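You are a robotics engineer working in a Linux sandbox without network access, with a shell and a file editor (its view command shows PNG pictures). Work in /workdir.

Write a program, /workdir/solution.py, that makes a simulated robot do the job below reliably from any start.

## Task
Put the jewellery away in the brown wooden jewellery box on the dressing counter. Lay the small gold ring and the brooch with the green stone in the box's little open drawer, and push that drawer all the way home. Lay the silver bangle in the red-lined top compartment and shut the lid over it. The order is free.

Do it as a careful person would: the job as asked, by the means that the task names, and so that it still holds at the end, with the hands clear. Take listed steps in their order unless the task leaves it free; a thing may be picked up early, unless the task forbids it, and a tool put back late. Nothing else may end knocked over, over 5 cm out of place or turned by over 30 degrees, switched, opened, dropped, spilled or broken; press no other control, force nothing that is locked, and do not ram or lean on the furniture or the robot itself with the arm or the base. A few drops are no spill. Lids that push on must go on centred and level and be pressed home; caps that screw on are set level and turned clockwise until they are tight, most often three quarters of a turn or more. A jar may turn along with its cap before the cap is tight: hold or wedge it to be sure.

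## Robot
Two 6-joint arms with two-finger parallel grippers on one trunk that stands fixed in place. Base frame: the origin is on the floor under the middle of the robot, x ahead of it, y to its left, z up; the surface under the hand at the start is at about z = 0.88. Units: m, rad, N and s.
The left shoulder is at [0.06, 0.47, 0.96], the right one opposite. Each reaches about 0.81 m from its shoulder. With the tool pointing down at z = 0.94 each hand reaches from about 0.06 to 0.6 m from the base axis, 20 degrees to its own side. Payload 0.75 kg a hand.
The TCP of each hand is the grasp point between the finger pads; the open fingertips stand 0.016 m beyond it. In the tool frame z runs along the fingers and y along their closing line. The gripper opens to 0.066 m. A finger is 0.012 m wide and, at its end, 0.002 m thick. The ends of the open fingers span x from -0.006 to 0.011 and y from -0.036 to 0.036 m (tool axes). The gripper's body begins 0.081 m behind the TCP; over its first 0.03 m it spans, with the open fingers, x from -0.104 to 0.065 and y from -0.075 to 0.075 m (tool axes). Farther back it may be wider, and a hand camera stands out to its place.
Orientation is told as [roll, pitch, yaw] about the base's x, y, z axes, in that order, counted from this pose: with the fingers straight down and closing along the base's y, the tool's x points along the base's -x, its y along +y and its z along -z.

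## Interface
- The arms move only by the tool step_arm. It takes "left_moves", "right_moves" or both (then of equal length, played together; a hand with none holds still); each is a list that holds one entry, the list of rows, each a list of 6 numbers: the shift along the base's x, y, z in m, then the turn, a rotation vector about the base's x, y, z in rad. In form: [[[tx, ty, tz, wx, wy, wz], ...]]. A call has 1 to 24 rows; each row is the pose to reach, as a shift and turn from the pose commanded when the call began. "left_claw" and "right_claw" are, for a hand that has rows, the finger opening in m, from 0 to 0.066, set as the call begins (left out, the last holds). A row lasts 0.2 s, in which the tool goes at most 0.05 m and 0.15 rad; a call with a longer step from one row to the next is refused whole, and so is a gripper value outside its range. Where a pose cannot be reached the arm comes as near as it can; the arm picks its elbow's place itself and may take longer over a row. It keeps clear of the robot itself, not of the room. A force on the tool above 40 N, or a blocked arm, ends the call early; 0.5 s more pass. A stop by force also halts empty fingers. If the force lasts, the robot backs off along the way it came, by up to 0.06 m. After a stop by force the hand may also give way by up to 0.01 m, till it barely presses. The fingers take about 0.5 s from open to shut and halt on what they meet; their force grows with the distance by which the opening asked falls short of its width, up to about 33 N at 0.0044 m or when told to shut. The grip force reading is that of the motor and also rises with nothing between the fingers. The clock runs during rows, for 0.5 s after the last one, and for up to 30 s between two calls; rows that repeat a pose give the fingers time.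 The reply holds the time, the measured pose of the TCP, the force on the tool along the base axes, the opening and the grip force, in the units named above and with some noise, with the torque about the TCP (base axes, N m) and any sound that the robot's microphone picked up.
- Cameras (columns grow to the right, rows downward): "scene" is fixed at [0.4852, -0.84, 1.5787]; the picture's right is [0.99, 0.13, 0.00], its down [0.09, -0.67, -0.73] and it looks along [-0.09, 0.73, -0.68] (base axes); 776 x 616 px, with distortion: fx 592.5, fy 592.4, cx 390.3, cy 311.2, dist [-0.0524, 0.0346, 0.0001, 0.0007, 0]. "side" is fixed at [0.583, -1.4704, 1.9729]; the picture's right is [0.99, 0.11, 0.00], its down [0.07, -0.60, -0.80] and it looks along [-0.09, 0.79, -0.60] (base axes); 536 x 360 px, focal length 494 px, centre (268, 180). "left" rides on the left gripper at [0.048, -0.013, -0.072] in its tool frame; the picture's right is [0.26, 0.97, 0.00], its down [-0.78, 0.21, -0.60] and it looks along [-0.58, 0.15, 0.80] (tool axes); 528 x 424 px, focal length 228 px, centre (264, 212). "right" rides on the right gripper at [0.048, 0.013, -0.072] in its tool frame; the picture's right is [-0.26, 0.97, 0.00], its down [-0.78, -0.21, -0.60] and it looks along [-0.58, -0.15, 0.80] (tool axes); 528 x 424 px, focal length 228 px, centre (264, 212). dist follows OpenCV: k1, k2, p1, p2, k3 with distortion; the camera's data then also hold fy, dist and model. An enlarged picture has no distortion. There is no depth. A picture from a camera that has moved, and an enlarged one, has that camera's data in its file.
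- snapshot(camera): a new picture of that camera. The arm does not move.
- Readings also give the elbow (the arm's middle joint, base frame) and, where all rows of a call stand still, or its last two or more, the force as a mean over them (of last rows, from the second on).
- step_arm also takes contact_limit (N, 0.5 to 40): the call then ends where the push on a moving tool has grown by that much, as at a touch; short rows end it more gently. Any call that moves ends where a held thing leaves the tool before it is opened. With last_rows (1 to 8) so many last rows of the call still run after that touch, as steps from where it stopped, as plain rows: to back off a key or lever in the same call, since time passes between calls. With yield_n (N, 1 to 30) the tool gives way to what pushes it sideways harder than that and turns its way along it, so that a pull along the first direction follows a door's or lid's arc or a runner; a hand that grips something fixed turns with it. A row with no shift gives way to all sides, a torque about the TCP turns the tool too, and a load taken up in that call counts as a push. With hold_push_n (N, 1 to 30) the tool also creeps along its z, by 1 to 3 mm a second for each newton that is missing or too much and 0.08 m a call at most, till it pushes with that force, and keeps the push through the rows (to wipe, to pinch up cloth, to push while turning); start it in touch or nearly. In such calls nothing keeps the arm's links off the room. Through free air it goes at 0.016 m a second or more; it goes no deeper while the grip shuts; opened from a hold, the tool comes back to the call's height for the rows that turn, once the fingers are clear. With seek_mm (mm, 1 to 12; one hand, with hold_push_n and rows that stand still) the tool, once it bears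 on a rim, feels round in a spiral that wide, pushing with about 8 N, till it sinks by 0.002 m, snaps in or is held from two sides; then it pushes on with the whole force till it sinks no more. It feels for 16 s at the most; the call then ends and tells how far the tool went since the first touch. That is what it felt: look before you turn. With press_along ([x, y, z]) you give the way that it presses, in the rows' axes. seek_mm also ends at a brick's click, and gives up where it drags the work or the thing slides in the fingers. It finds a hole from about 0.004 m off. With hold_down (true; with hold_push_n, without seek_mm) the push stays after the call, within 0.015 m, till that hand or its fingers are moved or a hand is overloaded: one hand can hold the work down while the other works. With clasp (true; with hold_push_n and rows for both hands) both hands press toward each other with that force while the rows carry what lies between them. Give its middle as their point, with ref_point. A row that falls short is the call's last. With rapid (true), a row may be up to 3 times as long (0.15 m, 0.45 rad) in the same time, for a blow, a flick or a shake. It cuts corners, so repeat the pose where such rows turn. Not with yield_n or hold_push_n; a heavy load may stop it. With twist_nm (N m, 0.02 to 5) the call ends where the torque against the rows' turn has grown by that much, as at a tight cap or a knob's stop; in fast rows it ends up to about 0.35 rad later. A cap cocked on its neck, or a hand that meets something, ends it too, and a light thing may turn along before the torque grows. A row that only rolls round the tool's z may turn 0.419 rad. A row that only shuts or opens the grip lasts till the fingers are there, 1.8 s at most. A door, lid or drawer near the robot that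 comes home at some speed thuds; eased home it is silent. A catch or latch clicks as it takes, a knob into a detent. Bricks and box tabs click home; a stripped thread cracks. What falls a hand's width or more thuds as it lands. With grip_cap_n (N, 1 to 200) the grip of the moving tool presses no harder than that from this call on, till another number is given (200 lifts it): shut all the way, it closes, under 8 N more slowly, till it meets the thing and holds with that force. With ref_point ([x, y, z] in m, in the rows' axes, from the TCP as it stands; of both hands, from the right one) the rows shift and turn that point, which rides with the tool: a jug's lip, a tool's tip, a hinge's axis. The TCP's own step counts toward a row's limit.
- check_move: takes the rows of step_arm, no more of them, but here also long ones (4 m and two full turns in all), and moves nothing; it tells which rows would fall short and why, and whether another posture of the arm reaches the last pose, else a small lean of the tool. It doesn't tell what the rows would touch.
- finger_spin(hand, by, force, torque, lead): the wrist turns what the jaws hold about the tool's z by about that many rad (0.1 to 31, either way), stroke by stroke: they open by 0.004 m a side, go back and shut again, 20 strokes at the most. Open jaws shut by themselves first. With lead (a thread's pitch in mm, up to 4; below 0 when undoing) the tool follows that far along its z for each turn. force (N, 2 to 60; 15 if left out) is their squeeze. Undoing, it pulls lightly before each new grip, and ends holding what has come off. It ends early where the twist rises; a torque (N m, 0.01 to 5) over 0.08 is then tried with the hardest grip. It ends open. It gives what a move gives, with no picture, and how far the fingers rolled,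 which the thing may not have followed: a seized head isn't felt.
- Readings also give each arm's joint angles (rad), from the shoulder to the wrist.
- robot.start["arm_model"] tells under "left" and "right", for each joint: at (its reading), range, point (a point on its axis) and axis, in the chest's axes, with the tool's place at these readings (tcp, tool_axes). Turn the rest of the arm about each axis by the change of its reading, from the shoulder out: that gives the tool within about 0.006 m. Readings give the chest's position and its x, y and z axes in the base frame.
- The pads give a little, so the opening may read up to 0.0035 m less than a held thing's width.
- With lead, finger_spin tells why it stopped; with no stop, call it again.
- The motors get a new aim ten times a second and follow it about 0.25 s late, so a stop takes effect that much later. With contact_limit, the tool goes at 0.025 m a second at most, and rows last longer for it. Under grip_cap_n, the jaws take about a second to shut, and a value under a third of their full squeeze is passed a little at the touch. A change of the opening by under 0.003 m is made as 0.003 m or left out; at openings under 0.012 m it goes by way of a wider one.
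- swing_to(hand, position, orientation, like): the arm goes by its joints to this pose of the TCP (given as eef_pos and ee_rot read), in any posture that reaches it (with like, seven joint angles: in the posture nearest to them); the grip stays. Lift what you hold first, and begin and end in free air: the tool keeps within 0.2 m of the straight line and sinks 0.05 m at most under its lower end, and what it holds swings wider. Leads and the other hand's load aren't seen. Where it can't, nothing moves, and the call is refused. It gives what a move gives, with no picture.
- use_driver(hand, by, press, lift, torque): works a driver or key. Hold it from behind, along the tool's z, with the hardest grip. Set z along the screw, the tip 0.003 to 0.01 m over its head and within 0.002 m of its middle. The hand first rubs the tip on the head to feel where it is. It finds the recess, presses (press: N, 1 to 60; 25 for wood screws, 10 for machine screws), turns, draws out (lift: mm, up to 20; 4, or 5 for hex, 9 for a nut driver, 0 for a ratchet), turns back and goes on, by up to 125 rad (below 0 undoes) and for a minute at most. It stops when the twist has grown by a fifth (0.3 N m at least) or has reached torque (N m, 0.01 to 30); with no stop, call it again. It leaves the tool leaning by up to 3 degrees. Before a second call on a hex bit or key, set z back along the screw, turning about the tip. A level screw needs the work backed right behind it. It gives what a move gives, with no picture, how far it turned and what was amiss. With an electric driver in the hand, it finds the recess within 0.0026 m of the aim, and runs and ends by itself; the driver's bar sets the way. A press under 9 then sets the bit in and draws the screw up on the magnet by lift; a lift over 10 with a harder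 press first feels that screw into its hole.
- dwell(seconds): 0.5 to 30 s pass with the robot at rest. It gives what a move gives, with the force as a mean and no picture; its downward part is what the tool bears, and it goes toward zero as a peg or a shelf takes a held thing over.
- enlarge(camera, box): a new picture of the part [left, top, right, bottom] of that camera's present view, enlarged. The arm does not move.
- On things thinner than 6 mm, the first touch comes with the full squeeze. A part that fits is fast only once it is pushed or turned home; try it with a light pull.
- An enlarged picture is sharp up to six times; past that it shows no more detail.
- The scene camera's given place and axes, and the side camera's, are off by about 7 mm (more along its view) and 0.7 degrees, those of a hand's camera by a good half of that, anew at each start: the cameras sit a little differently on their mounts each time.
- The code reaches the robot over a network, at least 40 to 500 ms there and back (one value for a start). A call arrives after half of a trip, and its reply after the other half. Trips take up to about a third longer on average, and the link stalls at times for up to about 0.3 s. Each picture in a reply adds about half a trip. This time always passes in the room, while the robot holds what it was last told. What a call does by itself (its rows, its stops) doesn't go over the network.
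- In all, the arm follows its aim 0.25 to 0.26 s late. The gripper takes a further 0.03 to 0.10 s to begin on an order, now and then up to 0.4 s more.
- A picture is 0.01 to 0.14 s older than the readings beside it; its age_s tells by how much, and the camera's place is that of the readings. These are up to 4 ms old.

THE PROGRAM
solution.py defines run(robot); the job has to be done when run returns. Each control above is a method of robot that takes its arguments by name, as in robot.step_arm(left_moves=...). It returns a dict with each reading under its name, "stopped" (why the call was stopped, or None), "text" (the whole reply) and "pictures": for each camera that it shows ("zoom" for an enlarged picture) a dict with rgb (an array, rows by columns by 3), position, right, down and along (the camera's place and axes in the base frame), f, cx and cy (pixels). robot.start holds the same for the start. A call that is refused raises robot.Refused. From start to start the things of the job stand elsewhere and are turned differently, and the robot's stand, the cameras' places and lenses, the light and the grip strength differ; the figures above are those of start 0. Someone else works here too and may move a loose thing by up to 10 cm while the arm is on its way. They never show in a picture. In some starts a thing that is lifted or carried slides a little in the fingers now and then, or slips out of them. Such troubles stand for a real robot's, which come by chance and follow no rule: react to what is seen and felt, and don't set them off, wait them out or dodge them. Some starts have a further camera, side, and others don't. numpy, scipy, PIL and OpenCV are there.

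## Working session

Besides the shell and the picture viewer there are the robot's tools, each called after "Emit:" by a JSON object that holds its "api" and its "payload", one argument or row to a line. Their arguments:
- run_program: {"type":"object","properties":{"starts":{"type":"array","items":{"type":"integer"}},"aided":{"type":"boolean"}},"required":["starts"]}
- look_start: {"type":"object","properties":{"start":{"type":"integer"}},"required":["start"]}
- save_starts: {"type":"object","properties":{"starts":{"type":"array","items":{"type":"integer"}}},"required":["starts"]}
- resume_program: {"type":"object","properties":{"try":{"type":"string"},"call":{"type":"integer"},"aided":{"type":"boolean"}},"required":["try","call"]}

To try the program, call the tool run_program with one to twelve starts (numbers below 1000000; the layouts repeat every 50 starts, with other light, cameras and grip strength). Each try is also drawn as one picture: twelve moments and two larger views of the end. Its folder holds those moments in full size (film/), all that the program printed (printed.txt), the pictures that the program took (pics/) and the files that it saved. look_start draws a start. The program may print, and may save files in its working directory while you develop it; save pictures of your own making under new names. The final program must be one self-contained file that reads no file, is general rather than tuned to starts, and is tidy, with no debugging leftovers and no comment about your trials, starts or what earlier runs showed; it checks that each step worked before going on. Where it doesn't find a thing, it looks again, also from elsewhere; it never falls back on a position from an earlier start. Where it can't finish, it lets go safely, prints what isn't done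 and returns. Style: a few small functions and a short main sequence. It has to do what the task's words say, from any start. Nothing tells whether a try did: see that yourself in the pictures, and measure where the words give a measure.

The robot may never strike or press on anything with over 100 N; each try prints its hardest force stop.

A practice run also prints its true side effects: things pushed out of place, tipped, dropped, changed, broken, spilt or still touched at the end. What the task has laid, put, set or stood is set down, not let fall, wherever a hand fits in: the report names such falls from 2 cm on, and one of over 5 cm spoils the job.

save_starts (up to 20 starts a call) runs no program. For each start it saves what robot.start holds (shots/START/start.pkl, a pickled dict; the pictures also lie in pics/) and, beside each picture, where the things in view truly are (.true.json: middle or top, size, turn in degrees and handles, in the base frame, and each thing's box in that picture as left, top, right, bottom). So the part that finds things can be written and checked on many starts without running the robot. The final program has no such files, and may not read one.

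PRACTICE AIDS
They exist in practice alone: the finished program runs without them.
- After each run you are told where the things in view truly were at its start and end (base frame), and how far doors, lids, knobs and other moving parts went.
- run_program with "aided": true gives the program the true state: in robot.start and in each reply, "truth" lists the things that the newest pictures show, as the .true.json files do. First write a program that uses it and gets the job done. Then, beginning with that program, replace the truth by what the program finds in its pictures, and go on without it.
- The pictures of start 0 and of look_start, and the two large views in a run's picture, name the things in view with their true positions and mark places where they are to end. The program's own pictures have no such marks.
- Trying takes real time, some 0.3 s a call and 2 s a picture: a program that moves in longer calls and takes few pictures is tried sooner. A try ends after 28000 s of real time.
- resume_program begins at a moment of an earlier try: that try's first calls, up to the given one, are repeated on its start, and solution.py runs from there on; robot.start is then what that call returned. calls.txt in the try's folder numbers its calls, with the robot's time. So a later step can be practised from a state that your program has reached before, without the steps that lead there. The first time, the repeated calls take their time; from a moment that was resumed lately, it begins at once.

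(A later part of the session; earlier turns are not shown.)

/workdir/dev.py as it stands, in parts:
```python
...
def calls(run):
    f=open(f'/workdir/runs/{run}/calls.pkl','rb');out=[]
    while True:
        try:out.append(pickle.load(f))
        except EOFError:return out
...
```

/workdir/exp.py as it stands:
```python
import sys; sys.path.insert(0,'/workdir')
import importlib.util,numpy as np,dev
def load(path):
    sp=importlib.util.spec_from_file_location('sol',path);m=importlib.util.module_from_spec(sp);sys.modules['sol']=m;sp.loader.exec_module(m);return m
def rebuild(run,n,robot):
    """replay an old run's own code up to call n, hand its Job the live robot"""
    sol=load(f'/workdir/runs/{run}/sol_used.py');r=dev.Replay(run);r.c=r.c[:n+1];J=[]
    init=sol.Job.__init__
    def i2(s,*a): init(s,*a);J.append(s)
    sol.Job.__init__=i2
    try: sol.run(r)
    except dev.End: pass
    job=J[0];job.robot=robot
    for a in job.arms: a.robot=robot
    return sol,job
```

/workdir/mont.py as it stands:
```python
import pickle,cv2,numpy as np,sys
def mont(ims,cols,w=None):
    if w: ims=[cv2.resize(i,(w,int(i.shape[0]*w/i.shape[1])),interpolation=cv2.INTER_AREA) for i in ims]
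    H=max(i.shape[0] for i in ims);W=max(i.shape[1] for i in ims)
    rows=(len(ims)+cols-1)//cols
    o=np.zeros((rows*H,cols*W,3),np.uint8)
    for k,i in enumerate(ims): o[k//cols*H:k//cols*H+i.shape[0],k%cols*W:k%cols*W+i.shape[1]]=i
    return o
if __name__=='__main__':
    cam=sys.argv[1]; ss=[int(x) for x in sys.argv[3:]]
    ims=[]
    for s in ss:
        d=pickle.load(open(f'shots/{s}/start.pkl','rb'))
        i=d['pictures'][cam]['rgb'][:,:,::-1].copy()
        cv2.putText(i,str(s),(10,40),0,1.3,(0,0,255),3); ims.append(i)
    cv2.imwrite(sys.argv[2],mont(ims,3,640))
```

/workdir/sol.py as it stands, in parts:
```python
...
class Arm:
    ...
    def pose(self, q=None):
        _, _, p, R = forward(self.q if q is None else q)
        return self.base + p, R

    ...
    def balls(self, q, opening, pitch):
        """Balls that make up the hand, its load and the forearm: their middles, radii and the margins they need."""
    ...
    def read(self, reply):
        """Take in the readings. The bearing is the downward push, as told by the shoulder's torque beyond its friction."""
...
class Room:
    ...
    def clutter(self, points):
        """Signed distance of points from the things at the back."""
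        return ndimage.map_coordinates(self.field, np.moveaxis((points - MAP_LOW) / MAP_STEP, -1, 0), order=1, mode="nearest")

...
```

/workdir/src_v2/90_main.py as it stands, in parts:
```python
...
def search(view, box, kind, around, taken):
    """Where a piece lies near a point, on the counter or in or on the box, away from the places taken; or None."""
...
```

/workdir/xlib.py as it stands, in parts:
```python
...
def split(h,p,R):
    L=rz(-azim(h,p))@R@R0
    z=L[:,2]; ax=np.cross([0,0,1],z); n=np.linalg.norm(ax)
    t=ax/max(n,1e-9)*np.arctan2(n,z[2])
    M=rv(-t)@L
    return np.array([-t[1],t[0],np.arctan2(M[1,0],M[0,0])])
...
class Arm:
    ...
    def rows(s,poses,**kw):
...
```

```bash
cd /workdir; for s in 12 5; do echo == $s; awk '/HOLD/{p=1} p' runs/017_start$s/trace.txt | grep -v ' mv ' | cut -c1-230; done; grep -h HEARD runs/017_start*/trace.txt | cut -c10-120 | sort | uniq -c
```

```text
== 12
251 391.8 HOLD right [ 0.   0.  79.6] (yaw 80 roll -17 pitch -18)
252 399.4     grip 0.0 23.7
260 409.8   touch off 1.9
261 412.7 DRAWER left 0.025 [48.5 30.  28. ] (yaw -60 roll -15 pitch -15) (yaw -60 roll -15 pitch -15)
262 414.1     grip 0.0 23.9
264 421.7   see_box l [1.0] dtip [ 0.1  1.3 -1.7] [365.4  11.7] yaw 27.1 drawer 58.4 lid 0.1 T [362. -10.] 28.0 0.06 -0.0
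269 430.8 DRAWER left 0 [63.5  0.  20. ] (yaw -90 roll -15 pitch -37) (yaw -90 roll -15 pitch -37)
270 431.8     grip 0.0 23.6
272 434.7   see_box l [0.73] dtip [-2.5 -1.1  0.8] [366.5  11.8] yaw 27.0 drawer 27.7 lid 0.1 T [362. -10.] 28.0 0.0324 -0.0
273 436.1 TROUBLE in push_drawer something is in the left hand's way
280 449.3 survey [369.1  14. ] yaw 28.1 drawer 27.6 lid 0.0 [0.73, 0.73, 0.58, 0.58, 0.18, 0.12, 0.5, 0.48, 0.24, 0.1, 0.73, 0.73, 0.28, 0.11, 0.44, 0.47, 0.26, 0.09, 0.45, 0.45, 0.18, 0.08] T [362. -10.] 28.0 0.0324 -0.0
283 461.9   see_box l [0.95] dtip [3.3 1.  1. ] [367.8  14.1] yaw 27.9 drawer 32.3 lid 0.0 T [362. -10.] 28.0 0.0324 -0.0
284 466.6 HOLD right [ 0.   0.  79.6] (yaw 38 roll 0 pitch -25)
285 470.5     grip 0.0 24.0
293 480.6   touch off 2.5
294 483.6 DRAWER left 0 [63.5  0.  20. ] (yaw -75 roll 0 pitch -22) (yaw -75 roll -23 pitch -30)
295 484.9     grip 0.0 23.6
297 492.4   see_box l [0.63, 0.87, 0.87] dtip [ 0.   0.1 -0.3] [365.4  14.6] yaw 25.7 drawer 31.9 lid 0.1 T [362. -10.] 28.0 0.0324 -0.0
313 513.0   pressed -3.2
320 526.6   see_box l [0.94] dtip [-0.6 -0.8  0.5] [365.4  14.5] yaw 26.7 drawer 1.5 lid 0.0 T [363.  -9.] 28.0 0.0017 -0.0
320 526.6   knob 8.8 fit 1.5 cam [125.3  54.1 268.8]
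320 526.6 TROUBLE in shut_drawer the drawer or the lid is not home
325 536.1 survey [368.   14.1] yaw 27.0 drawer 0.0 lid 0.0 [0.58, 0.57, 0.68, 0.68, 0.27, 0.07, 0.63, 0.63, 0.28, 0.06, 0.45, 0.45, 0.2, 0.05, 0.43, 0.29, 0.18, 0.12, 0.42, 0.28, 0.16, 0.13] T [363.  -9.] 28.0 0.0017 -0.0
328 549.8   see_box l [0.86] dtip [ 5.2 18.4  8.2] [367.9  13.7] yaw 27.2 drawer 0.0 lid 0.3 T [363.  -9.] 28.0 0.0017 -0.0
328 549.8   knob 3.9 fit 0.0 cam [133.6  40.3 278.1]
329 554.4   cost look there 3.3
332 560.2   see_box r [0.56, 0.08, 0.0, 0.33, 0.0, 0.03, 0.0, 0.02, 0.0, 0.02, 0.0, 0.54, 0.55, 0.0, 0.54, 0.0, 0.54, 0.0, 0.22, 0.0, 0.19, 0.0] dtip [-0.3 16.6 13.4] [367.9  13.7] yaw 27.3 drawer 2.6 lid 0.2 T [363.  -9.] 28.0 0.
332 560.2 HOLD right [ 0.   0.  79.6] (yaw 37 roll 0 pitch -25)
333 574.9     grip 0.0 23.6
340 584.1   touch off 5.0
341 587.1 DRAWER left 0 [63.5  0.  20. ] (yaw 105 roll 22 pitch 23) (yaw 105 roll 22 pitch 23)
342 588.4     grip 0.0 23.9
344 595.5   see_box l [0.88] dtip [ 2.8  3.  -2.9] [367.1  13.3] yaw 27.3 drawer 4.4 lid 0.2 T [363.  -9.] 28.0 0.0017 -0.0
356 606.1   pressed -4.7
363 617.2   see_box l [0.83] dtip [-2.7 -1.3  0.6] [368.1  13.7] yaw 27.3 drawer 0.9 lid 0.2 T [363.  -9.] 28.0 0.0009 -0.0
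363 617.2   knob 1.9 fit 0.9 cam [115.4  23.3 274.3]
== 5
128 249.8 HOLD left [ 0.   0.  81.3] (yaw -134 roll 50 pitch 0)
129 259.8     grip 0.0 26.2
140 276.4   touch off -1.3
141 279.6 DRAWER right 0.025 [ 48.5 -30.   28. ] (yaw -90 roll 0 pitch 7) (yaw -90 roll -8 pitch 0)
142 281.1     grip 0.0 25.9
144 285.3   see_box r [0.99] dtip [ 0.8 -0.2 -0.4] [322.7 -79.3] yaw 0.4 drawer 59.0 lid 0.2 T [327. -69.] 0.0 0.06 -0.0
149 295.3 DRAWER right 0 [63.5  0.  20. ] (yaw -90 roll -15 pitch 22) (yaw -90 roll -22 pitch 15)
150 296.5     grip 0.0 25.4
152 299.2   see_box r [0.87] dtip [-0.7  1.  -0.5] [322.9 -79.8] yaw 0.5 drawer 28.9 lid 0.0 T [327. -69.] 0.0 0.0289 -0.0
161 312.3   pressed -1.8
169 326.6   see_box r [0.43, 0.43, 0.02, 0.63, 0.03, 0.26, 0.01, 0.22, 0.01, 0.24, 0.0, 0.61, 0.61, 0.02, 0.61, 0.01, 0.26, 0.01, 0.22, 0.01, 0.24, 0.0] dtip [ 0.5 -0.9  0.8] [322.8 -79.4] yaw 0.5 drawer 5.0 lid 0.0 T [327. -69.] 
169 326.6   knob 5.9 fit 5.0 cam [104.4 -23.7 277.9]
169 326.6 TROUBLE in shut_drawer the drawer or the lid is not home
173 345.0 survey [322.1 -80.2] yaw 0.3 drawer 5.4 lid 0.2 [0.97, 0.97, 0.94, 0.94, 0.17, 0.05, 0.71, 0.71, 0.18, 0.05, 0.63, 0.63, 0.11, 0.04, 0.61, 0.61, 0.1, 0.09, 0.59, 0.59, 0.09, 0.1] T [327. -69.] 0.0 0.0058 -0.0
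176 359.6   see_box r [0.54, 0.36, 0.0, 0.54, 0.01, 0.24, 0.0, 0.31, 0.0, 0.22, 0.0, 0.54, 0.54, 0.01, 0.53, 0.01, 0.54, 0.01, 0.31, 0.02, 0.22, 0.01] dtip [-1.  -0.3  0.6] [322.6 -80. ] yaw 0.5 drawer 4.7 lid 0.1 T [327. -69.] 0.
176 359.6   knob 5.5 fit 4.7 cam [ 97.4 -36.1 283. ]
177 376.3 HOLD left [ 0.   0.  80.5] (yaw -26 roll -25 pitch -28)
178 380.3     grip 0.0 25.8
186 392.6   touch off 2.3
187 395.7 DRAWER right 0 [63.5  0.  20. ] (yaw -90 roll -15 pitch 15) (yaw -90 roll -22 pitch 15)
188 397.3     grip 0.0 23.7
190 404.9   see_box r [0.78] dtip [0.5 0.1 0.3] [322.4 -80.1] yaw 0.6 drawer 5.8 lid 0.1 T [327. -70.] 0.0 0.0058 -0.0
202 420.1   pressed 2.3
209 436.8   see_box r [0.51, 0.51, 0.02, 0.26, 0.01, 0.24, 0.0, 0.29, 0.0, 0.21, 0.0, 0.51, 0.51, 0.02, 0.31, 0.02, 0.24, 0.01, 0.29, 0.01, 0.21, 0.01] dtip [-0.3  0.2 -0.8] [322.5 -80.2] yaw 0.5 drawer 0.3 lid 0.1 T [327. -70.] 0
209 436.8   knob 1.4 fit 0.3 cam [100.6 -21.9 279.8]
      8  HEARD heard: thud
```

```bash
cd /workdir && for s in 3 9; do echo == $s; grep -B14 -A8 'TROUBLE.*stopped' runs/017_start$s/trace.txt | cut -c1-200; done
```

```text
== 3
179 343.1     grip 0.0 25.6
180 345.4     mv r 8 tip [268.   46.8 937.7] e [ 0.5 -1.1 -1.1] F [ 8. 21.  1.] bear -7.0 bend 1.14
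181 345.4   see_box r [0.9] dtip [ 0.8  0.2 -1.2] [329.4 146.7] yaw 237.6 drawer 26.1 lid 0.0 T [324. 149.] 238.0 0.0277 -0.0
182 347.8     mv r 1 tip [270.3  54.3 912. ] e [-1.8 -1.7 -1. ] F [-0. -2.  4.] bear -5.1 bend 1.15
183 349.0     mv r 1 tip [277.1  63.4 893.1] e [0.8 0.1 0.5] F [ -7. -18.  -1.] bear -11.1 bend 1.13
184 351.7     mv r 5 tip [288.8  82.  892.2] e [ 0.1 -0.7 -0.4] F [-10. -25.  -1.] bear -10.3 bend 0.99
185 352.7     mv r 1 tip [289.6  83.3 892.2] e [-0.2 -1.2 -0.4] F [-10. -27.  -2.] bear -11.3 bend 0.98
186 353.8     mv r 1 tip [290.6  85.  892.4] e [-0.2 -1.1 -0.2] F [-11. -26.  -0.] bear -9.9 bend 0.97
187 354.8     mv r 1 tip [292.2  87.3 892.2] e [ 0.3 -0.5 -0.4] F [-10. -26.  -1.] bear -10.4 bend 0.95
188 355.8     mv r 1 tip [292.9  88.4 892.3] e [-0.1 -1.1 -0.3] F [-10. -26.  -2.] bear -11.8 bend 0.94
189 356.9     mv r 1 tip [294.2  90.2 892.3] e [ 0.2 -1.  -0.3] F [-11. -26.  -2.] bear -10.8 bend 0.92
190 357.9     mv r 1 tip [295.4  92.2 892.1] e [ 0.3 -0.7 -0.5] F [-11. -28.  -2.] bear -11.1 bend 0.91
191 358.9     mv r 1 tip [296.1  93.5 892.2] e [-0.  -1.1 -0.4] F [-12. -30.  -1.] bear -10.6 bend 0.90
192 360.1     mv r 1 tip [296.2  93.5 892.1] e [-1.1 -2.7 -0.5] F [-15. -36.   2.] bear -7.8 bend 0.88
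193 361.2 TROUBLE in send the right arm was stopped: stopped in row 1 (right hand): the force on the tool passed its limit at 40 N (the readings are from after the stop); the commanded pose is now the
195 363.7     mv r 1 tip [296.7  95.  921. ] e [ 0.7  0.7 -4.7] F [-1. -3. -9.] bear -16.0 bend 0.79
197 366.2     mv l 1 tip [332.9 146.2 995.7] e [ 0.4  0.9 -0.3] F [-1. -0. -9.] bear -19.2 bend 1.78
198 375.8     mv r 55 tip [ 189.1 -630.1 1131.7] e [-0.4  3.   4.8] F [ 6. -6.  8.] bear -20.5 bend 1.60
199 379.8     mv l 36 tip [ 196.4  627.6 1131.1] e [-1.9 -2.1  2.7] F [ 3.  2. -7.] bear -30.3 bend 1.61
200 379.8 survey [333.1 149.7] yaw 236.0 drawer 0.0 lid 0.0 [0.64, 0.44, 0.97, 0.97, 0.31, 0.07, 0.67, 0.67, 0.18, 0.06, 0.64, 0.38, 0.18, 0.06, 0.61, 0.32, 0.17, 0.12, 0.58, 0.31, 0.15, 0.12] T [328.
201 394.9     mv r 36 tip [ 273.7   58.9 1056.5] e [ 0.1 -1.4 -0.1] F [ -8. -18.  -7.] bear -12.1 bend 0.96
203 396.6   see_box r [0.98] dtip [-1.3 -0.5  1. ] [333.6 150.1] yaw 236.0 drawer 0.0 lid 0.0 T [328. 154.] 236.0 0.0 -0.0
203 396.6   knob -0.6 fit 0.0 cam [130.3 -15.1 273.3]
== 9
269 492.7     mv r 19 tip [311.1 129.1 926.7] e [ 0.7  0.5 -0.7] F [1. 3. 6.] bear -1.9 bend 1.15
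270 492.7   see_box r [0.95] dtip [-0.  -0.4 -0.6] [415.1 207.4] yaw 214.2 drawer 24.8 lid 0.3 T [409. 207.] 214.0 0.0259 -0.0
271 495.0     mv r 1 tip [327.3 144.4 909.3] e [1.7 0.3 0.2] F [ -6. -19.   2.] bear -6.5 bend 1.05
272 496.3     mv r 1 tip [337.3 155.3 893.3] e [ 0.1 -0.5 -1.5] F [ -7. -18.   3.] bear -5.9 bend 0.98
273 498.6     mv r 5 tip [352.2 168.8 893.9] e [-3.   0.7 -0.9] F [ -9. -26.   2.] bear -6.7 bend 0.85
274 499.6     mv r 1 tip [353.3 169.2 893.9] e [-3.5 -0.1 -0.9] F [-10. -27.   1.] bear -7.7 bend 0.84
275 500.7     mv r 1 tip [355.6 170.6 893.8] e [-3.   0.3 -0.9] F [ -9. -28.   1.] bear -7.6 bend 0.83
276 501.7     mv r 1 tip [357.6 171.8 893.9] e [-2.6  0.3 -0.8] F [-10. -27.   1.] bear -7.1 bend 0.81
277 502.8     mv r 1 tip [359.6 173.7 893.8] e [-2.3  1.  -0.9] F [-10. -28.   0.] bear -7.8 bend 0.79
278 503.9     mv r 1 tip [360.4 174.2 893.9] e [-3.   0.4 -0.9] F [-10. -28.   1.] bear -7.2 bend 0.79
279 504.9     mv r 1 tip [361.7 175.6 893.5] e [-3.4  0.7 -1.3] F [-13. -33.   2.] bear -7.1 bend 0.76
280 506.0     mv r 1 tip [362.  176.9 892.9] e [-4.8  0.9 -1.9] F [-14. -33.   2.] bear -6.9 bend 0.75
281 507.0     mv r 1 tip [362.6 178.5 892.3] e [-5.9  1.4 -2.4] F [-15. -36.   2.] bear -7.0 bend 0.73
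282 508.0     mv r 1 tip [362.9 179.9 892. ] e [-7.2  1.6 -2.8] F [-16. -36.   2.] bear -6.9 bend 0.72
283 509.3 TROUBLE in send the right arm was stopped: stopped in row 1 (right hand): the force on the tool passed its limit at 40 N (the readings are from after the stop); the commanded pose is now the
285 511.8     mv r 1 tip [360.9 178.  917.3] e [-1.3 -3.2 -7.1] F [ 0. -0. -8.] bear -14.1 bend 0.69
287 514.3     mv l 1 tip [416.2 207.3 995. ] e [ 1.3 -1.5  0.2] F [ 0. -0. -8.] bear -17.0 bend 1.20
289 527.6     mv r 69 tip [ 186.7 -623.6 1138.5] e [-5.   2.7  7.6] F [ 5. -4.  9.] bear -18.5 bend 1.59
290 531.7     mv l 36 tip [ 193.2  622.9 1131.7] e [-1.5 -5.8  3.7] F [6. 6. 6.] bear -21.6 bend 1.61
291 531.7 survey [419.3 210.3] yaw 212.2 drawer 0.0 lid 0.0 [0.64, 0.37, 0.97, 0.97, 0.3, 0.07, 0.66, 0.51, 0.21, 0.06, 0.63, 0.35, 0.18, 0.06, 0.6, 0.6, 0.17, 0.13, 0.58, 0.58, 0.15, 0.11] T [414. 21
292 545.0     mv l 36 tip [ 369.9  172.7 1066.2] e [ 1.   1.1 -2.1] F [-14.  11.  -9.] bear -13.9 bend 0.88
294 546.7   see_box l [0.94] dtip [-0.6  1.2 -0.3] [419.7 209.6] yaw 212.5 drawer 0.2 lid 0.0 T [414. 210.] 213.0 0.0 -0.0
294 546.7   knob 1.0 fit 0.2 cam [ 96.5  -7.8 278.4]
```

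```bash
cd /workdir && awk '$1>=297 && $1<=314 || $1>=344 && $1<=357' runs/017_start12/trace.txt | cut -c1-130; echo; awk '$1>=152 && $1<=162 || $1>=190 && $1<=203' runs/017_start5/trace.txt | cut -c1-130; ls runs/017_start5/pics | tail -8
```

```text
297 492.4   see_box l [0.63, 0.87, 0.87] dtip [ 0.   0.1 -0.3] [365.4  14.6] yaw 25.7 drawer 31.9 lid 0.1 T [362. -10.] 28.0 0.032
298 495.1     mv l 1 tip [463.1  67.  916. ] e [ 0.7 -0.1  3.1] F [-15.  16.  -0.] bear -10.0 bend 0.95
299 496.1     mv l 1 tip [464.5  58.3 894.5] e [-0.  -0.7  1.9] F [-15.  16.   0.] bear -10.2 bend 0.94
301 503.8     mv l 5 tip [443.6  47.1 898.3] e [8.8 2.9 4.7] F [-2.  4.  6.] bear -1.9 bend 0.94
302 504.6     mv l 1 tip [443.4  47.2 898.6] e [10.4  3.9  5. ] F [10. -4. 10.] bear 4.2 bend 0.94
303 505.3     mv l 1 tip [443.1  47.6 898.4] e [12.   5.2  4.8] F [ 21. -10.  13.] bear 7.1 bend 0.95
304 506.1     mv l 1 tip [443.1  47.7 898.4] e [13.7  6.2  4.8] F [ 22. -11.  12.] bear 6.3 bend 0.95
305 506.9     mv l 1 tip [443.   47.7 898.3] e [15.5  7.   4.7] F [ 24. -10.  13.] bear 6.6 bend 0.96
306 507.6     mv l 1 tip [441.9  47.7 897.8] e [16.2  7.9  4.2] F [ 25. -12.  13.] bear 7.1 bend 0.97
307 508.4     mv l 1 tip [440.1  47.4 898.2] e [16.1  8.4  4.6] F [22. -7. 12.] bear 5.7 bend 0.97
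308 509.2     mv l 1 tip [439.1  46.7 898.1] e [16.9  8.6  4.5] F [23. -8. 13.] bear 6.6 bend 0.98
309 509.9     mv l 1 tip [435.   44.8 898.2] e [14.6  7.6  4.6] F [19. -5. 13.] bear 6.3 bend 0.98
310 510.7     mv l 1 tip [434.3  44.5 898.3] e [15.7  8.1  4.7] F [23. -9. 14.] bear 7.4 bend 0.99
311 511.4     mv l 1 tip [431.7  44.1 898.2] e [15.   8.6  4.6] F [22. -8. 13.] bear 7.0 bend 1.00
312 512.2     mv l 1 tip [430.6  43.5 898.2] e [15.6  8.9  4.6] F [20. -6. 12.] bear 5.6 bend 1.00
313 513.0     mv l 1 tip [428.   42.5 898.1] e [14.8  8.8  4.5] F [22. -7. 10.] bear 3.8 bend 1.01
313 513.0   pressed -3.2
314 514.7     mv l 2 tip [441.5  71.4 929.4] e [-0.1  0.1 -4.2] F [-2.  0. -9.] bear -16.6 bend 0.96
344 595.5   see_box l [0.88] dtip [ 2.8  3.  -2.9] [367.1  13.3] yaw 27.3 drawer 4.4 lid 0.2 T [363.  -9.] 28.0 0.0017 -0.0
345 597.1     mv l 1 tip [440.7  59.  909. ] e [-1.2  2.4 -2.9] F [-7.  7.  3.] bear -6.4 bend 0.84
346 597.8     mv l 1 tip [442.8  56.2 910. ] e [ 0.9 -0.4 -2. ] F [-15.  14.  -1.] bear -11.2 bend 0.83
347 598.8     mv l 1 tip [439.6  46.6 898. ] e [3.1 0.1 4.8] F [ 4. -0. 11.] bear 3.0 bend 0.84
348 599.9     mv l 5 tip [440.2  46.2 897.9] e [4.9 0.3 4.7] F [11. -6. 13.] bear 6.1 bend 0.84
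349 600.7     mv l 1 tip [440.1  46.3 897.5] e [6.6 1.4 4.3] F [ 19. -12.  13.] bear 6.7 bend 0.85
350 601.6     mv l 1 tip [439.6  46.8 897.1] e [7.9 2.8 3.9] F [10. -2.  9.] bear 2.9 bend 0.86
351 602.3     mv l 1 tip [439.3  47.  897. ] e [9.3 4.  3.9] F [ 8. -1.  7.] bear 0.6 bend 0.86
352 603.1     mv l 1 tip [434.3  44.3 897.6] e [6.1 2.1 4.5] F [ 20. -12.   3.] bear -3.2 bend 0.86
353 603.8     mv l 1 tip [432.7  43.2 897.4] e [6.3 2.  4.3] F [ 21. -14.   2.] bear -3.5 bend 0.87
354 604.6     mv l 1 tip [431.7  43.  897.4] e [7.1 2.7 4.3] F [ 21. -14.   3.] bear -2.8 bend 0.88
355 605.4     mv l 1 tip [431.7  42.8 897.3] e [8.8 3.4 4.2] F [ 23. -14.   2.] bear -3.3 bend 0.88
356 606.1     mv l 1 tip [431.   42.7 897.3] e [9.9 4.2 4.1] F [ 23. -14.   2.] bear -3.7 bend 0.89
356 606.1   pressed -4.7
357 607.9     mv l 2 tip [444.3  66.5 931.8] e [-0.5 -1.  -4.1] F [ 0. -0. -9.] bear -16.6 bend 0.82

152 299.2   see_box r [0.87] dtip [-0.7  1.  -0.5] [322.9 -79.8] yaw 0.5 drawer 28.9 lid 0.0 T [327. -69.] 0.0 0.0289 -0.0
153 301.4     mv r 1 tip [433.1 -84.2 911.7] e [ 1.3 -0.  -0.8] F [6. 2. 6.] bear -2.1 bend 0.88
154 302.6     mv r 1 tip [426.7 -76.7 893. ] e [ 0.1 -1.   0.1] F [6. 3. 5.] bear -3.0 bend 0.92
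155 306.3     mv r 5 tip [402.5 -77.7 891.8] e [ 3.2 -0.8 -1.1] F [-17. -16.  -2.] bear -12.6 bend 0.79
156 307.5     mv r 1 tip [396.9 -79.6 887.6] e [-0.5 -2.6 -5.3] F [26. 19. -1.] bear -6.7 bend 0.82
157 308.4     mv r 1 tip [395.9 -79.5 887.5] e [ 0.5 -2.5 -5.4] F [26. 19. -1.] bear -6.9 bend 0.82
158 309.4     mv r 1 tip [394.4 -79.5 887.7] e [ 1.1 -2.4 -5.2] F [26. 19. -1.] bear -6.9 bend 0.84
159 310.4     mv r 1 tip [392.9 -79.4 887.6] e [ 1.6 -2.3 -5.3] F [26. 18. -2.] bear -7.2 bend 0.85
160 311.3     mv r 1 tip [391.4 -79.5 887.7] e [ 2.1 -2.4 -5.2] F [25. 18. -2.] bear -8.3 bend 0.85
161 312.3     mv r 1 tip [391.1 -79.5 887.7] e [ 3.8 -2.4 -5.2] F [26. 17. -2.] bear -7.5 bend 0.86
161 312.3   pressed -1.8
162 314.1     mv r 2 tip [416.7 -89.1 937.1] e [ 1.8  0.8 -0.4] F [-24. -17.  -5.] bear -13.1 bend 0.63
190 404.9   see_box r [0.78] dtip [0.5 0.1 0.3] [322.4 -80.1] yaw 0.6 drawer 5.8 lid 0.1 T [327. -70.] 0.0 0.0058 -0.0
191 406.8     mv r 1 tip [409.  -84.1 912.3] e [ 0.9 -1.2 -0.7] F [6. 4. 6.] bear -2.6 bend 0.86
192 408.0     mv r 1 tip [402.8 -78.6 892.1] e [ 0.2 -1.4 -0.4] F [6. 3. 6.] bear -2.3 bend 0.91
193 411.2     mv r 5 tip [398.9 -76.  892.8] e [ 0.   1.3 -0.1] F [-22. -17.  -3.] bear -13.8 bend 0.79
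194 412.2     mv r 1 tip [396.9 -76.6 890.6] e [ 0.   0.7 -2.3] F [22. 18.  0.] bear -5.6 bend 0.80
195 413.2     mv r 1 tip [396.  -77.5 890.1] e [ 1.1 -0.2 -2.8] F [24. 18.  1.] bear -5.1 bend 0.81
196 414.3     mv r 1 tip [393.2 -77.3 889.6] e [ 0.3  0.  -3.3] F [24. 18. -0.] bear -6.1 bend 0.83
197 415.3     mv r 1 tip [392.1 -77.5 889.6] e [ 1.2 -0.2 -3.3] F [24. 18. -0.] bear -6.3 bend 0.84
198 416.2     mv r 1 tip [391.7 -77.7 889.8] e [ 2.8 -0.3 -3.1] F [25. 18. -1.] bear -7.2 bend 0.85
199 417.2     mv r 1 tip [389.4 -77.8 889.8] e [ 2.5 -0.4 -3.1] F [25. 18. -1.] bear -7.3 bend 0.86
200 418.1     mv r 1 tip [388.4 -77.5 889.9] e [ 3.5 -0.1 -3. ] F [25. 18.  0.] bear -5.9 bend 0.87
201 419.1     mv r 1 tip [386.7 -77.7 889.8] e [ 3.8 -0.3 -3.1] F [26. 19. -1.] bear -7.2 bend 0.88
202 420.1     mv r 1 tip [386.6 -77.7 889.9] e [ 5.7 -0.3 -3. ] F [28. 20. -3.] bear -8.4 bend 0.89
202 420.1   pressed 2.3
203 422.0     mv r 2 tip [413.5 -88.6 937.7] e [-0.9  1.7  0.2] F [-24. -18.  -5.] bear -13.5 bend 0.64
206_scene.json
206_scene.png
209_right.json
209_right.png
225_right.json
225_right.png
245_right.json
245_right.png
```

```bash
cd /workdir && cat > t35.py <<'E'
import re,glob,sys,numpy as np
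for f in sorted(sum((glob.glob(f'runs/{r}_start*/trace.txt') for r in sys.argv[1:]),[])):
    L=open(f).read().split('\n');i=0
    while i<len(L):
        if re.search(r'DRAWER \w+ 0 ',L[i]):
            j=i+1;rows=[];yaw=None;on=False
            while j<len(L) and not re.search('pressed|TROUBLE',L[j]):
                m=re.search(r'see_box.* yaw (\S+)',L[j])
                if m: yaw=np.radians(float(m.group(1)))
                m=re.search(r'mv \w (\d+) tip \[(.*?)\] e \[(.*?)\] F \[(.*?)\]',L[j])
                if m and yaw is not None:
                    on=on or m.group(1)=='5'
                    w=np.array([np.cos(yaw),np.sin(yaw),0]);e=np.array(m.group(3).split(),float);F=np.array(m.group(4).split(),float)
                    if on: rows.append('%.0f/%.0f'%(e@w,F@w))
                j+=1
            t=[re.search(r' (\S+) \S+$',l).group(1) for l in L[j:] if re.search('see_box|survey',l)][:1]
            print(f[5:-10],' '.join(rows),'|',L[j][10:28].strip(),t)
            i=j
        i+=1
E
python t35.py 015 016 017
```

```text
015_start1 3/4 4/9 1/12 2/13 3/14 3/14 2/15 2/15 3/13 4/19 6/22 | pressed 4.3 ['0.0']
016_start2 2/22 1/23 1/24 2/23 2/23 2/24 1/25 2/25 3/31 | TROUBLE in send th ['0.0']
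016_start21 2/3 1/15 1/14 1/15 0/14 0/14 1/15 3/22 4/25 | pressed 1.6 ['0.0']
016_start31 1/-2 0/27 1/26 2/24 1/28 2/26 2/26 2/26 2/25 4/28 5/32 | pressed 4.7 ['0.0']
016_start32 1/-27 1/33 1/34 2/32 2/33 2/32 2/32 2/19 3/37 5/36 4/36 4/36 | pressed 7.7 ['0.0']
016_start4 1/2 1/12 2/7 2/9 2/12 1/13 1/12 2/18 4/23 6/25 | pressed 1.8 ['0.0']
017_start10 2/20 2/20 4/20 3/19 2/19 3/19 3/20 3/19 5/23 6/21 7/24 | pressed 3.2 ['0.0']
017_start11 5/6 5/2 6/2 5/1 5/4 6/4 6/2 5/2 5/2 6/3 8/3 10/6 | pressed 2.3 ['0.0']
017_start12  | TROUBLE in push_dr ['0.0324']
017_start12 9/-0 11/7 13/15 15/15 17/17 18/17 18/17 19/17 16/15 18/17 17/16 18/15 17/17 | pressed -3.2 ['0.0017']
017_start12 4/7 7/11 8/8 10/7 6/12 7/12 8/12 9/14 11/14 | pressed -4.7 ['0.0009']
017_start13 5/10 4/11 4/12 4/12 4/12 4/13 3/13 4/13 4/12 4/14 6/14 8/19 | pressed 3.6 ['0.0']
017_start19 2/26 2/26 3/25 4/25 3/24 3/25 3/24 2/23 4/24 5/30 6/28 7/29 | pressed 5.0 ['0.0']
017_start3 1/26 1/28 1/28 0/27 1/27 1/28 0/30 1/32 3/38 | TROUBLE in send th ['0.0']
017_start5 3/-17 -1/26 0/26 1/26 2/26 2/25 4/26 | pressed -1.8 ['0.0058']
017_start5 0/-22 0/22 1/24 0/24 1/24 3/25 2/25 3/25 4/26 6/28 | pressed 2.3 ['0.0']
017_start6 1/15 1/14 1/16 1/14 1/15 -0/17 -1/17 1/15 3/20 4/22 | pressed 4.2 ['0.0']
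017_start8 3/12 3/11 4/11 4/10 3/12 3/7 4/11 4/12 4/14 6/17 7/16 8/17 | pressed 3.8 ['0.0']
017_start9 2/22 3/23 2/23 2/23 1/24 2/24 2/29 3/30 4/33 5/33 | TROUBLE in send th ['0.0']
```

```bash
cd /workdir && cat m.py; ls runs/017_start12/film; python m.py a 2 700 runs/017_start5/pics/245_right.png runs/017_start12/film/*09*.png; ls v | head
```

```text
import sys,cv2
from mont import mont
# m.py out cols width files...
ims=[cv2.imread(f) for f in sys.argv[4:]]
w=int(sys.argv[3])
cv2.imwrite(sys.argv[1],mont(ims,int(sys.argv[2]),w or None))
00_0s.png
01_16s.png
02_51s.png
03_85s.png
04_112s.png
05_149s.png
06_205s.png
07_264s.png
08_325s.png
09_407s.png
10_528s.png
11_622s.png
a.png
b.png
brooch.png
lag.pkl
lag.png
m1.png
m2.png
o.png
p.png
ring.pngTraceback (most recent call last):
  File "/workdir/m.py", line 6, in <module>
    cv2.imwrite(sys.argv[1],mont(ims,int(sys.argv[2]),w or None))
    ~~~~~~~~~~~^^^^^^^^^^^^^^^^^^^^^^^^^^^^^^^^^^^^^^^^^^^^^^^^^^
cv2.error: OpenCV(4.12.0) /io/opencv/modules/imgcodecs/src/loadsave.cpp:1051: error: (-2:Unspecified error) could not find a writer for the specified extension in function 'imwrite_'
```

```bash
cd /workdir && ls runs/017_start12/pics | tail -24 | grep png | tr '\n' ' '; python - <<'E'
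import dev,cv2,numpy as np
from mont import mont
c=dev.calls('017_start12');ims=[c[n][2]['pictures']['left']['rgb'][...,::-1] for n in (272,297,344)]
c=dev.calls('017_start5');ims+=[c[209][2]['pictures']['right']['rgb'][...,::-1]]
cv2.imwrite('v/a.png',mont([np.ascontiguousarray(i) for i in ims],2))
E
```

```text
285_left.png 300_left.png 309_left.png 317_scene.png 320_left.png 335_left.png 359_left.png 365_scene.png 368_left.png 372_right.png 385_left.png 405_left.png 
```

View /workdir/v/a.png

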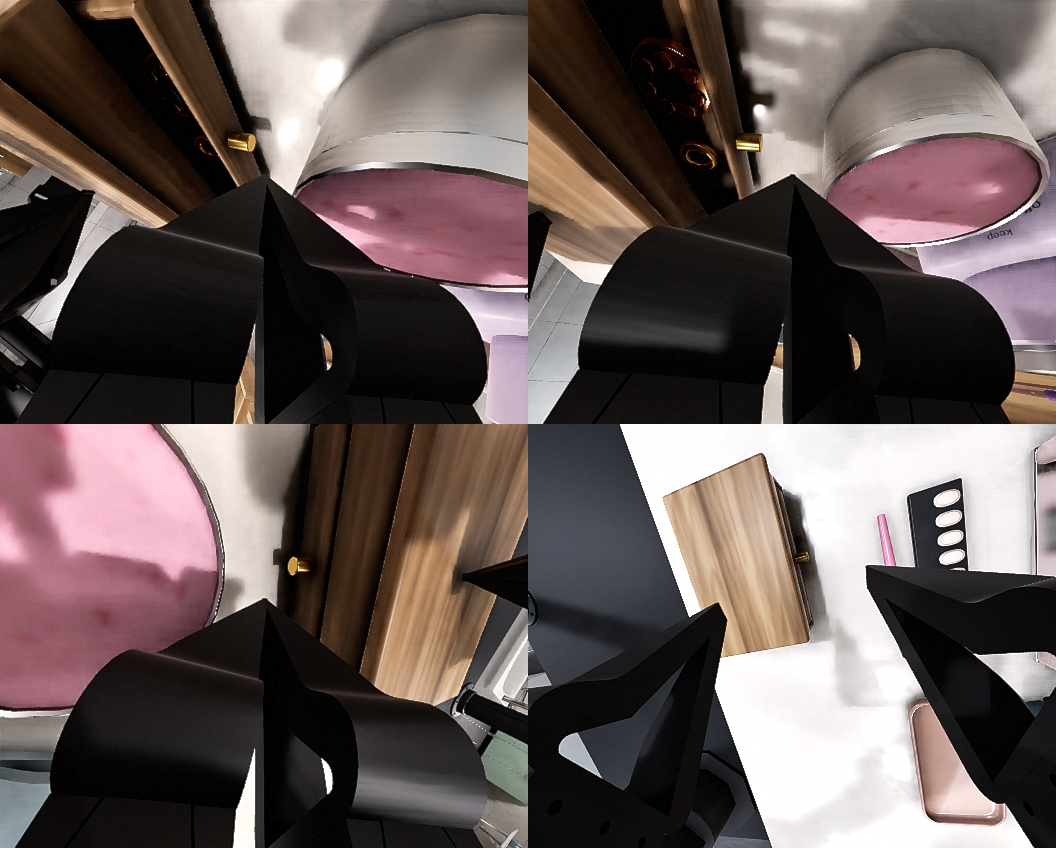

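```bash
cd /workdir && sed -n '335,346p' runs/017_start12/calls.txt | cut -c1-150; awk '$1>=271 && $1<=275' runs/017_start12/trace.txt | cut -c1-150; cat > solution.py <<'E'
import numpy as np,cv2
def run(robot):
    for cam in ('scene','side'):
        try:
            p=robot.snapshot(camera=cam)['pictures'][cam]
        except Exception as e: print(e);continue
        R=np.array([p['right'],p['down'],p['along']]);l=R@(np.array([.45,.06,.95])-p['position']);u=np.array([p['cx'],p['cy']])+p['f']*l[:2]/l[2];h=p['f']*.2/l[2]
        z=robot.enlarge(camera=cam,box=[int(u[0]-h),int(u[1]-h),int(u[0]+h),int(u[1]+h)])['pictures']['zoom']
        cv2.imwrite(f'/workdir/v/{cam}.png',z['rgb'][...,::-1])
    for cam in('left','right'): cv2.imwrite(f'/workdir/v/{cam}.png',robot.snapshot(camera=cam)['pictures'][cam]['rgb'][...,::-1])
E
```

```text
335 580.0 s step_arm
336 580.8 s step_arm
337 581.6 s step_arm
338 582.4 s step_arm
339 583.1 s step_arm
340 584.1 s step_arm
341 587.1 s step_arm
342 588.4 s step_arm
343 595.5 s step_arm
344 595.5 s snapshot
345 597.1 s step_arm
346 597.8 s step_arm
271 434.7     mv l 8 tip [465.2  84.9 934.5] e [0.3 1.1 2.3] F [-18.  13.  -2.] bear -10.7 bend 0.90
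272 434.7   see_box l [0.73] dtip [-2.5 -1.1  0.8] [366.5  11.8] yaw 27.0 drawer 27.7 lid 0.1 T [362. -10.] 28.0 0.0324 -0.0
273 436.1     mv l 1 tip [462.9  65.7 928.2] e [ 0.3 -2.2 17.5] F [-19.  14.  10.] bear 0.4 bend 0.87
273 436.1 TROUBLE in push_drawer something is in the left hand's way
275 438.0     mv r 1 tip [366.1  17.1 996.6] e [-0.9  1.  -0.7] F [ 1.  2. -8.] bear -15.2 bend 1.00
```

Emit:
{"api": "resume_program", "payload": {
  "try": "017_start12",
  "call": 349,
  "aided": true
}}

```text
start 12: the program ran to its end; ended at 601 s after 6 calls; force stops 0; side effects: rose wax is still touched; jewel box lid is still touched; picture: runs/018_start12/film.png
truly, at the start (base frame, m): ring middle [0.525, -0.345, 0.887], turned 180.0 degrees; jewel box drawer top [0.417, 0.019, 0.891], turned 118.0 degrees; brooch middle [0.502, -0.307, 0.887], turned -160.0 degrees; jewellery box drawer middle [0.418, 0.02, 0.895], slid to 0.06 (shut 0.0, open 0.06); bangle middle [0.51, -0.41, 0.888], turned -180.0 degrees; jewel box top [0.361, -0.011, 0.919], turned 118.0 degrees; jewellery box lid middle [0.319, -0.034, 1.0], turned to 85.0 degrees (shut 0.0, open 85.0); jewellery box middle [0.361, -0.011, 0.914], turned 118.0 degrees; heated roller middle [0.52, 0.51, 0.91], turned -180.0 degrees; gel brush middle [0.472, -0.13, 0.888], turned -178.0 degrees; nail gel pot middle [0.54, -0.185, 0.891], turned 180.0 degrees; heated roller set switch middle [0.574, 0.501, 0.9], slid to -0.0 (shut 0.0, open 0.012); nail tip card middle [0.518, -0.09, 0.885], turned -90.0 degrees; heated roller middle [0.623, 0.465, 0.95], turned 180.0 degrees; heated roller middle [0.623, 0.517, 0.95], turned 180.0 degrees; heated roller middle [0.623, 0.413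, 0.95], turned 180.0 degrees
truly, at the end (base frame, m): ring middle [0.39, -0.018, 0.894], turned -159.0 degrees; jewel box drawer top [0.368, -0.006, 0.891], turned 118.0 degrees; brooch middle [0.371, 0.027, 0.894], turned 110.0 degrees; jewellery box drawer middle [0.368, -0.006, 0.895], slid to 0.0017 (shut 0.0, open 0.06); jewel box top [0.363, -0.009, 0.919], turned 118.0 degrees; jewellery box lid middle [0.366, -0.007, 0.953], turned to -0.0 degrees (shut 0.0, open 85.0); jewellery box middle [0.363, -0.009, 0.914], turned 118.0 degrees; wax pot middle [0.504, 0.068, 0.908], turned -82.0 degrees; wax warmer dial middle [0.572, 0.08, 0.91], turned to 0.1 degrees (shut 0.0, open 120.0); nail tip card middle [0.518, -0.09, 0.885], turned -90.0 degrees; gel brush middle [0.472, -0.13, 0.888], turned -178.0 degrees; wax warmer middle [0.661, 0.08, 0.931], turned -90.0 degrees; wax pot middle [0.664, 0.08, 0.967], turned -90.0 degrees; nail gel pot middle [0.54, -0.185, 0.891], turned 180.0 degrees; face cloth middle [0.514, 0.27, 0.886], its own corners [[0.561, 0.371, 0.883], [0.56, 0.37, 0.889], [0.552, 0.173, 0.889], [0.558, 0.172, 0.883]], 54% lying open; wax warmer lid middle [0.663, 0.08, 1.004], turned to -0.0 degrees (shut 0.0, open 105.0)
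truly, parts that move: jewellery box drawer slides from 0 (shut) to 60 (open) mm: 60 at the start, 1.7 to 60 on the way, 1.7 at the end; jewellery box lid turns from 0 (shut) to 85 (open) degrees: 85 at the start, -0 to 85 on the way, -0 at the end; heated roller set switch slides from 0 (shut) to 12 (open) mm: -0 at the start, -0 to -0 on the way, -0 at the end; toothpaste pump pump slides from 0 (shut) to 12 (open) mm: -0 at the start, -0 to -0 on the way, -0 at the end; heated roller set lid turns from 0 (shut) to 95 (open) degrees: -0 at the start, -0 to -0 on the way, -0 at the end; straightener arm turns from 0 (shut) to 8 (open) degrees: -0 at the start, -0 to -0 on the way, -0 at the end; hair dryer filter grille turns from 0 (shut) to 110 (open) degrees: -0 at the start, -0 to -0 on the way, -0 at the end; wax warmer dial turns from 0 (shut) to 120 (open) degrees: 0 at the start, 0 to 0.1 on the way, 0.1 at the end
```

```bash
cd /workdir && cp devsol.py solution.py && ls -la v/scene.png v/side.png v/left.png v/right.png; python m.py v/a.png 2 620 v/scene.png $(ls v/side.png 2>/dev/null) v/left.png v/right.png
```

```text
-rw-r--r-- 1 agent agent 301392 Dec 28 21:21 v/left.png
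-rw-r--r-- 1 agent agent 327023 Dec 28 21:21 v/right.png
-rw-r--r-- 1 agent agent 718312 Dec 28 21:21 v/scene.png
-rw-r--r-- 1 agent agent 322832 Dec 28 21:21 v/side.png
```

View /workdir/v/a.png

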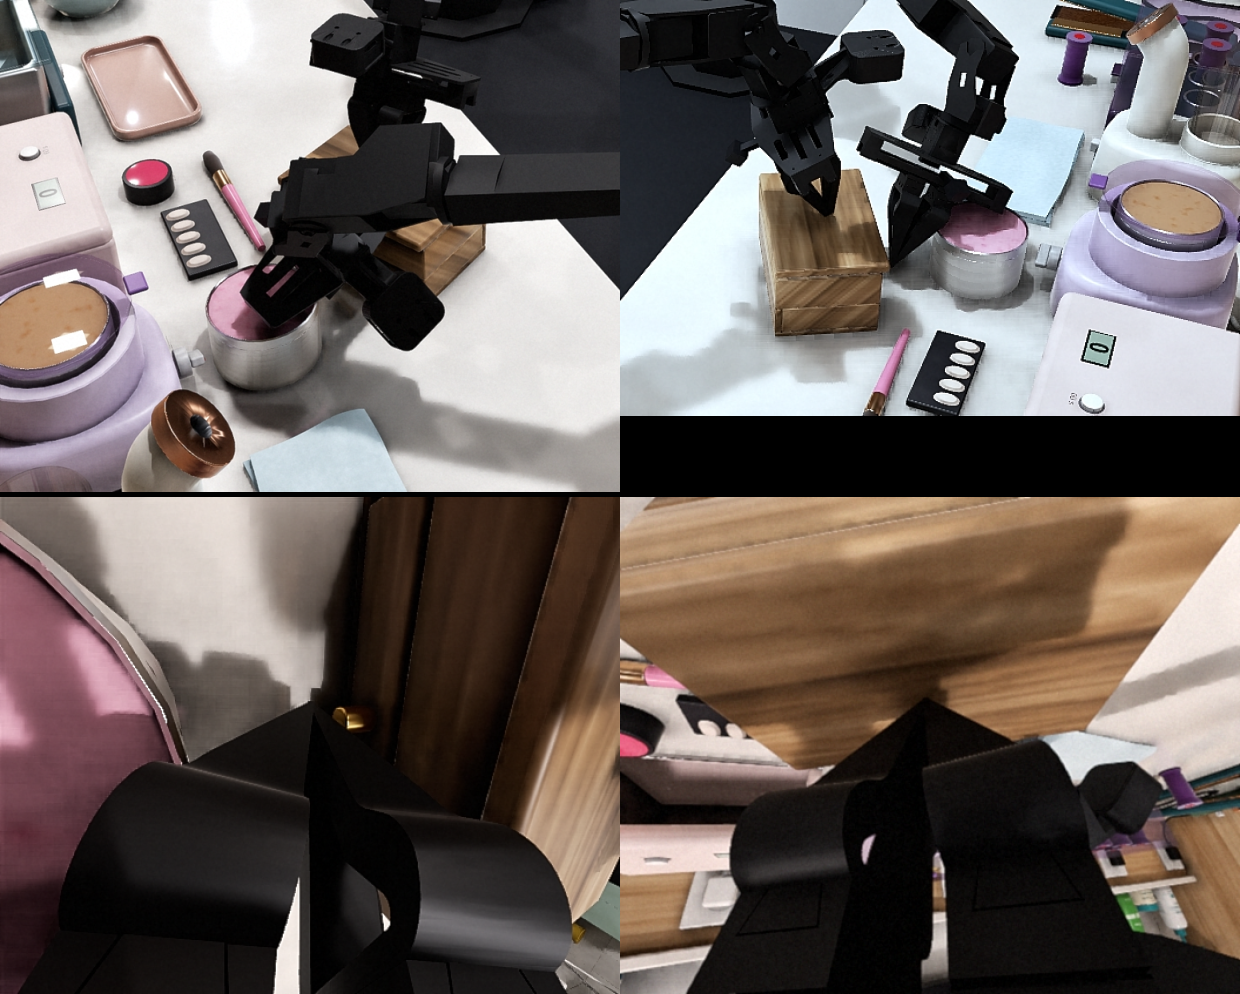

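```bash
cd /workdir && cat t11.py | head -20; cat > t36.py <<'E'
import exp,pickle,glob,dev,numpy as np,cv2
sol=exp.load('sol.py');from sol import *
np.set_printoptions(precision=0,suppress=True,linewidth=200)
ck=sorted(glob.glob('runs/017_start12/ck_*.pkl'));print(ck)
job=pickle.load(open(ck[-1],'rb'));room=job.room;arm=job.arms[1]
c=dev.calls('017_start12');arm.read(c[349][2])
P,r,m=arm.balls(arm.q,0,0.007);g=room.clutter(P)+.008-r
print('tip',arm.pose()[0]*1e3)
for i in np.argsort(g/m)[:6]: print(P[i]*1e3,r[i]*1e3,m[i]*1e3,'gap',(g[i]*1e3).round(1),'tool',(P[i]-arm.pose()[0])@arm.pose()[1]*1e3)
i=np.argsort(np.where(r>0,P[:,2]-r,9))[:6];print('lowest',np.c_[P[i],r[i]]*1e3)
xs=room.cells[:,0,0];ys=room.cells[0,:,1]
for j in range(len(ys)):
    if -0.05<ys[j]<0.2 and j%2==0: print('%.0f:%.0f'%(ys[j]*1e3,xs[(room.height[:,j]>0).argmax()]*1e3),end=' ')
print([ (t['name'],t['centre'],t['size']) for t in c[0][2]['truth'] if 'wax' in t['name']],[ (t['name'],t['centre'],t['size']) for t in c[344][2]['truth'] if 'wax' in t['name']])
E
python t36.py
```

```text
from sol import *
import sol
from t4 import load
import time,sys
np.set_printoptions(precision=2,suppress=True,linewidth=190)
class R_: pass
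def world(s):
    d,T=load(s);r=R_();r.start=d
    arms=[Arm(r,h) for h in('right','left')];arms[0].other,arms[1].other=arms[::-1]
    for a in arms: a.reading=a.rest.copy()
    t=T['jewel box'];box=Box(*t['top'][:2],np.radians(t['yaw']-90))
    pieces={k:np.array(T[k.name]['centre'])*[1,1,0]+[0,0,.884] for k in(RING,BROOCH,BANGLE)}
    rx=T['ring']['centre'][0];ry=T['ring']['centre'][1]
    def fs(view,box,cells):
        y=cells[0,:,1];return rx-.325,np.where(abs(y-ry-.425)<.045,rx-.052,rx-.055)
    sol.free_strip=fs
    room=Room(None,box);room.flatten(pieces)
    return arms,room,pieces
def ang(R):
    y,p,x=Rotation.from_matrix(R@DOWN).as_euler('ZXY',degrees=True);return '(%.0f %.0f %.0f)'%(y,p,x)
['runs/017_start12/ck_002.pkl', 'runs/017_start12/ck_086.pkl', 'runs/017_start12/ck_097.pkl', 'runs/017_start12/ck_174.pkl', 'runs/017_start12/ck_247.pkl', 'runs/017_start12/ck_363.pkl']
tip [437.  45. 898.]
[513. 119. 957.] 16.0 14.159999999999998 gap 20.3 tool [ -12.  -64. -102.]
[521. 102. 964.] 16.0 14.159999999999998 gap 27.0 tool [   8.  -64. -102.]
[499. 115. 962.] 16.0 14.159999999999998 gap 31.5 tool [ -12.  -48. -102.]
[477.  55. 940.] 0.0 9.966666666666667 gap 23.8 tool [ 22. -22. -50.]
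[507.  98. 970.] 16.0 14.159999999999998 gap 34.0 tool [   8.  -48. -102.]
[480.  57. 946.] 0.0 10.533333333333333 gap 27.0 tool [ 24. -23. -57.]
lowest [[436. 185. 955.  19.]
 [513. 119. 957.  16.]
 [417. 180. 963.  19.]
 [445. 166. 964.  19.]
 [499. 115. 962.  16.]
 [521. 102. 964.  16.]]
-44:478 -30:478 -16:478 -2:485 12:492 26:499 40:492 54:492 68:485 82:485 96:520 110:520 124:520 138:520 152:520 166:520 180:520 194:520 Traceback (most recent call last):
  File "/workdir/t36.py", line 14, in <module>
    print([ (t['name'],t['centre'],t['size']) for t in c[0][2]['truth'] if 'wax' in t['name']],[ (t['name'],t['centre'],t['size']) for t in c[344][2]['truth'] if 'wax' in t['name']])
                                                                                                                        ~^^^^^^^^
KeyError: 'size'
```

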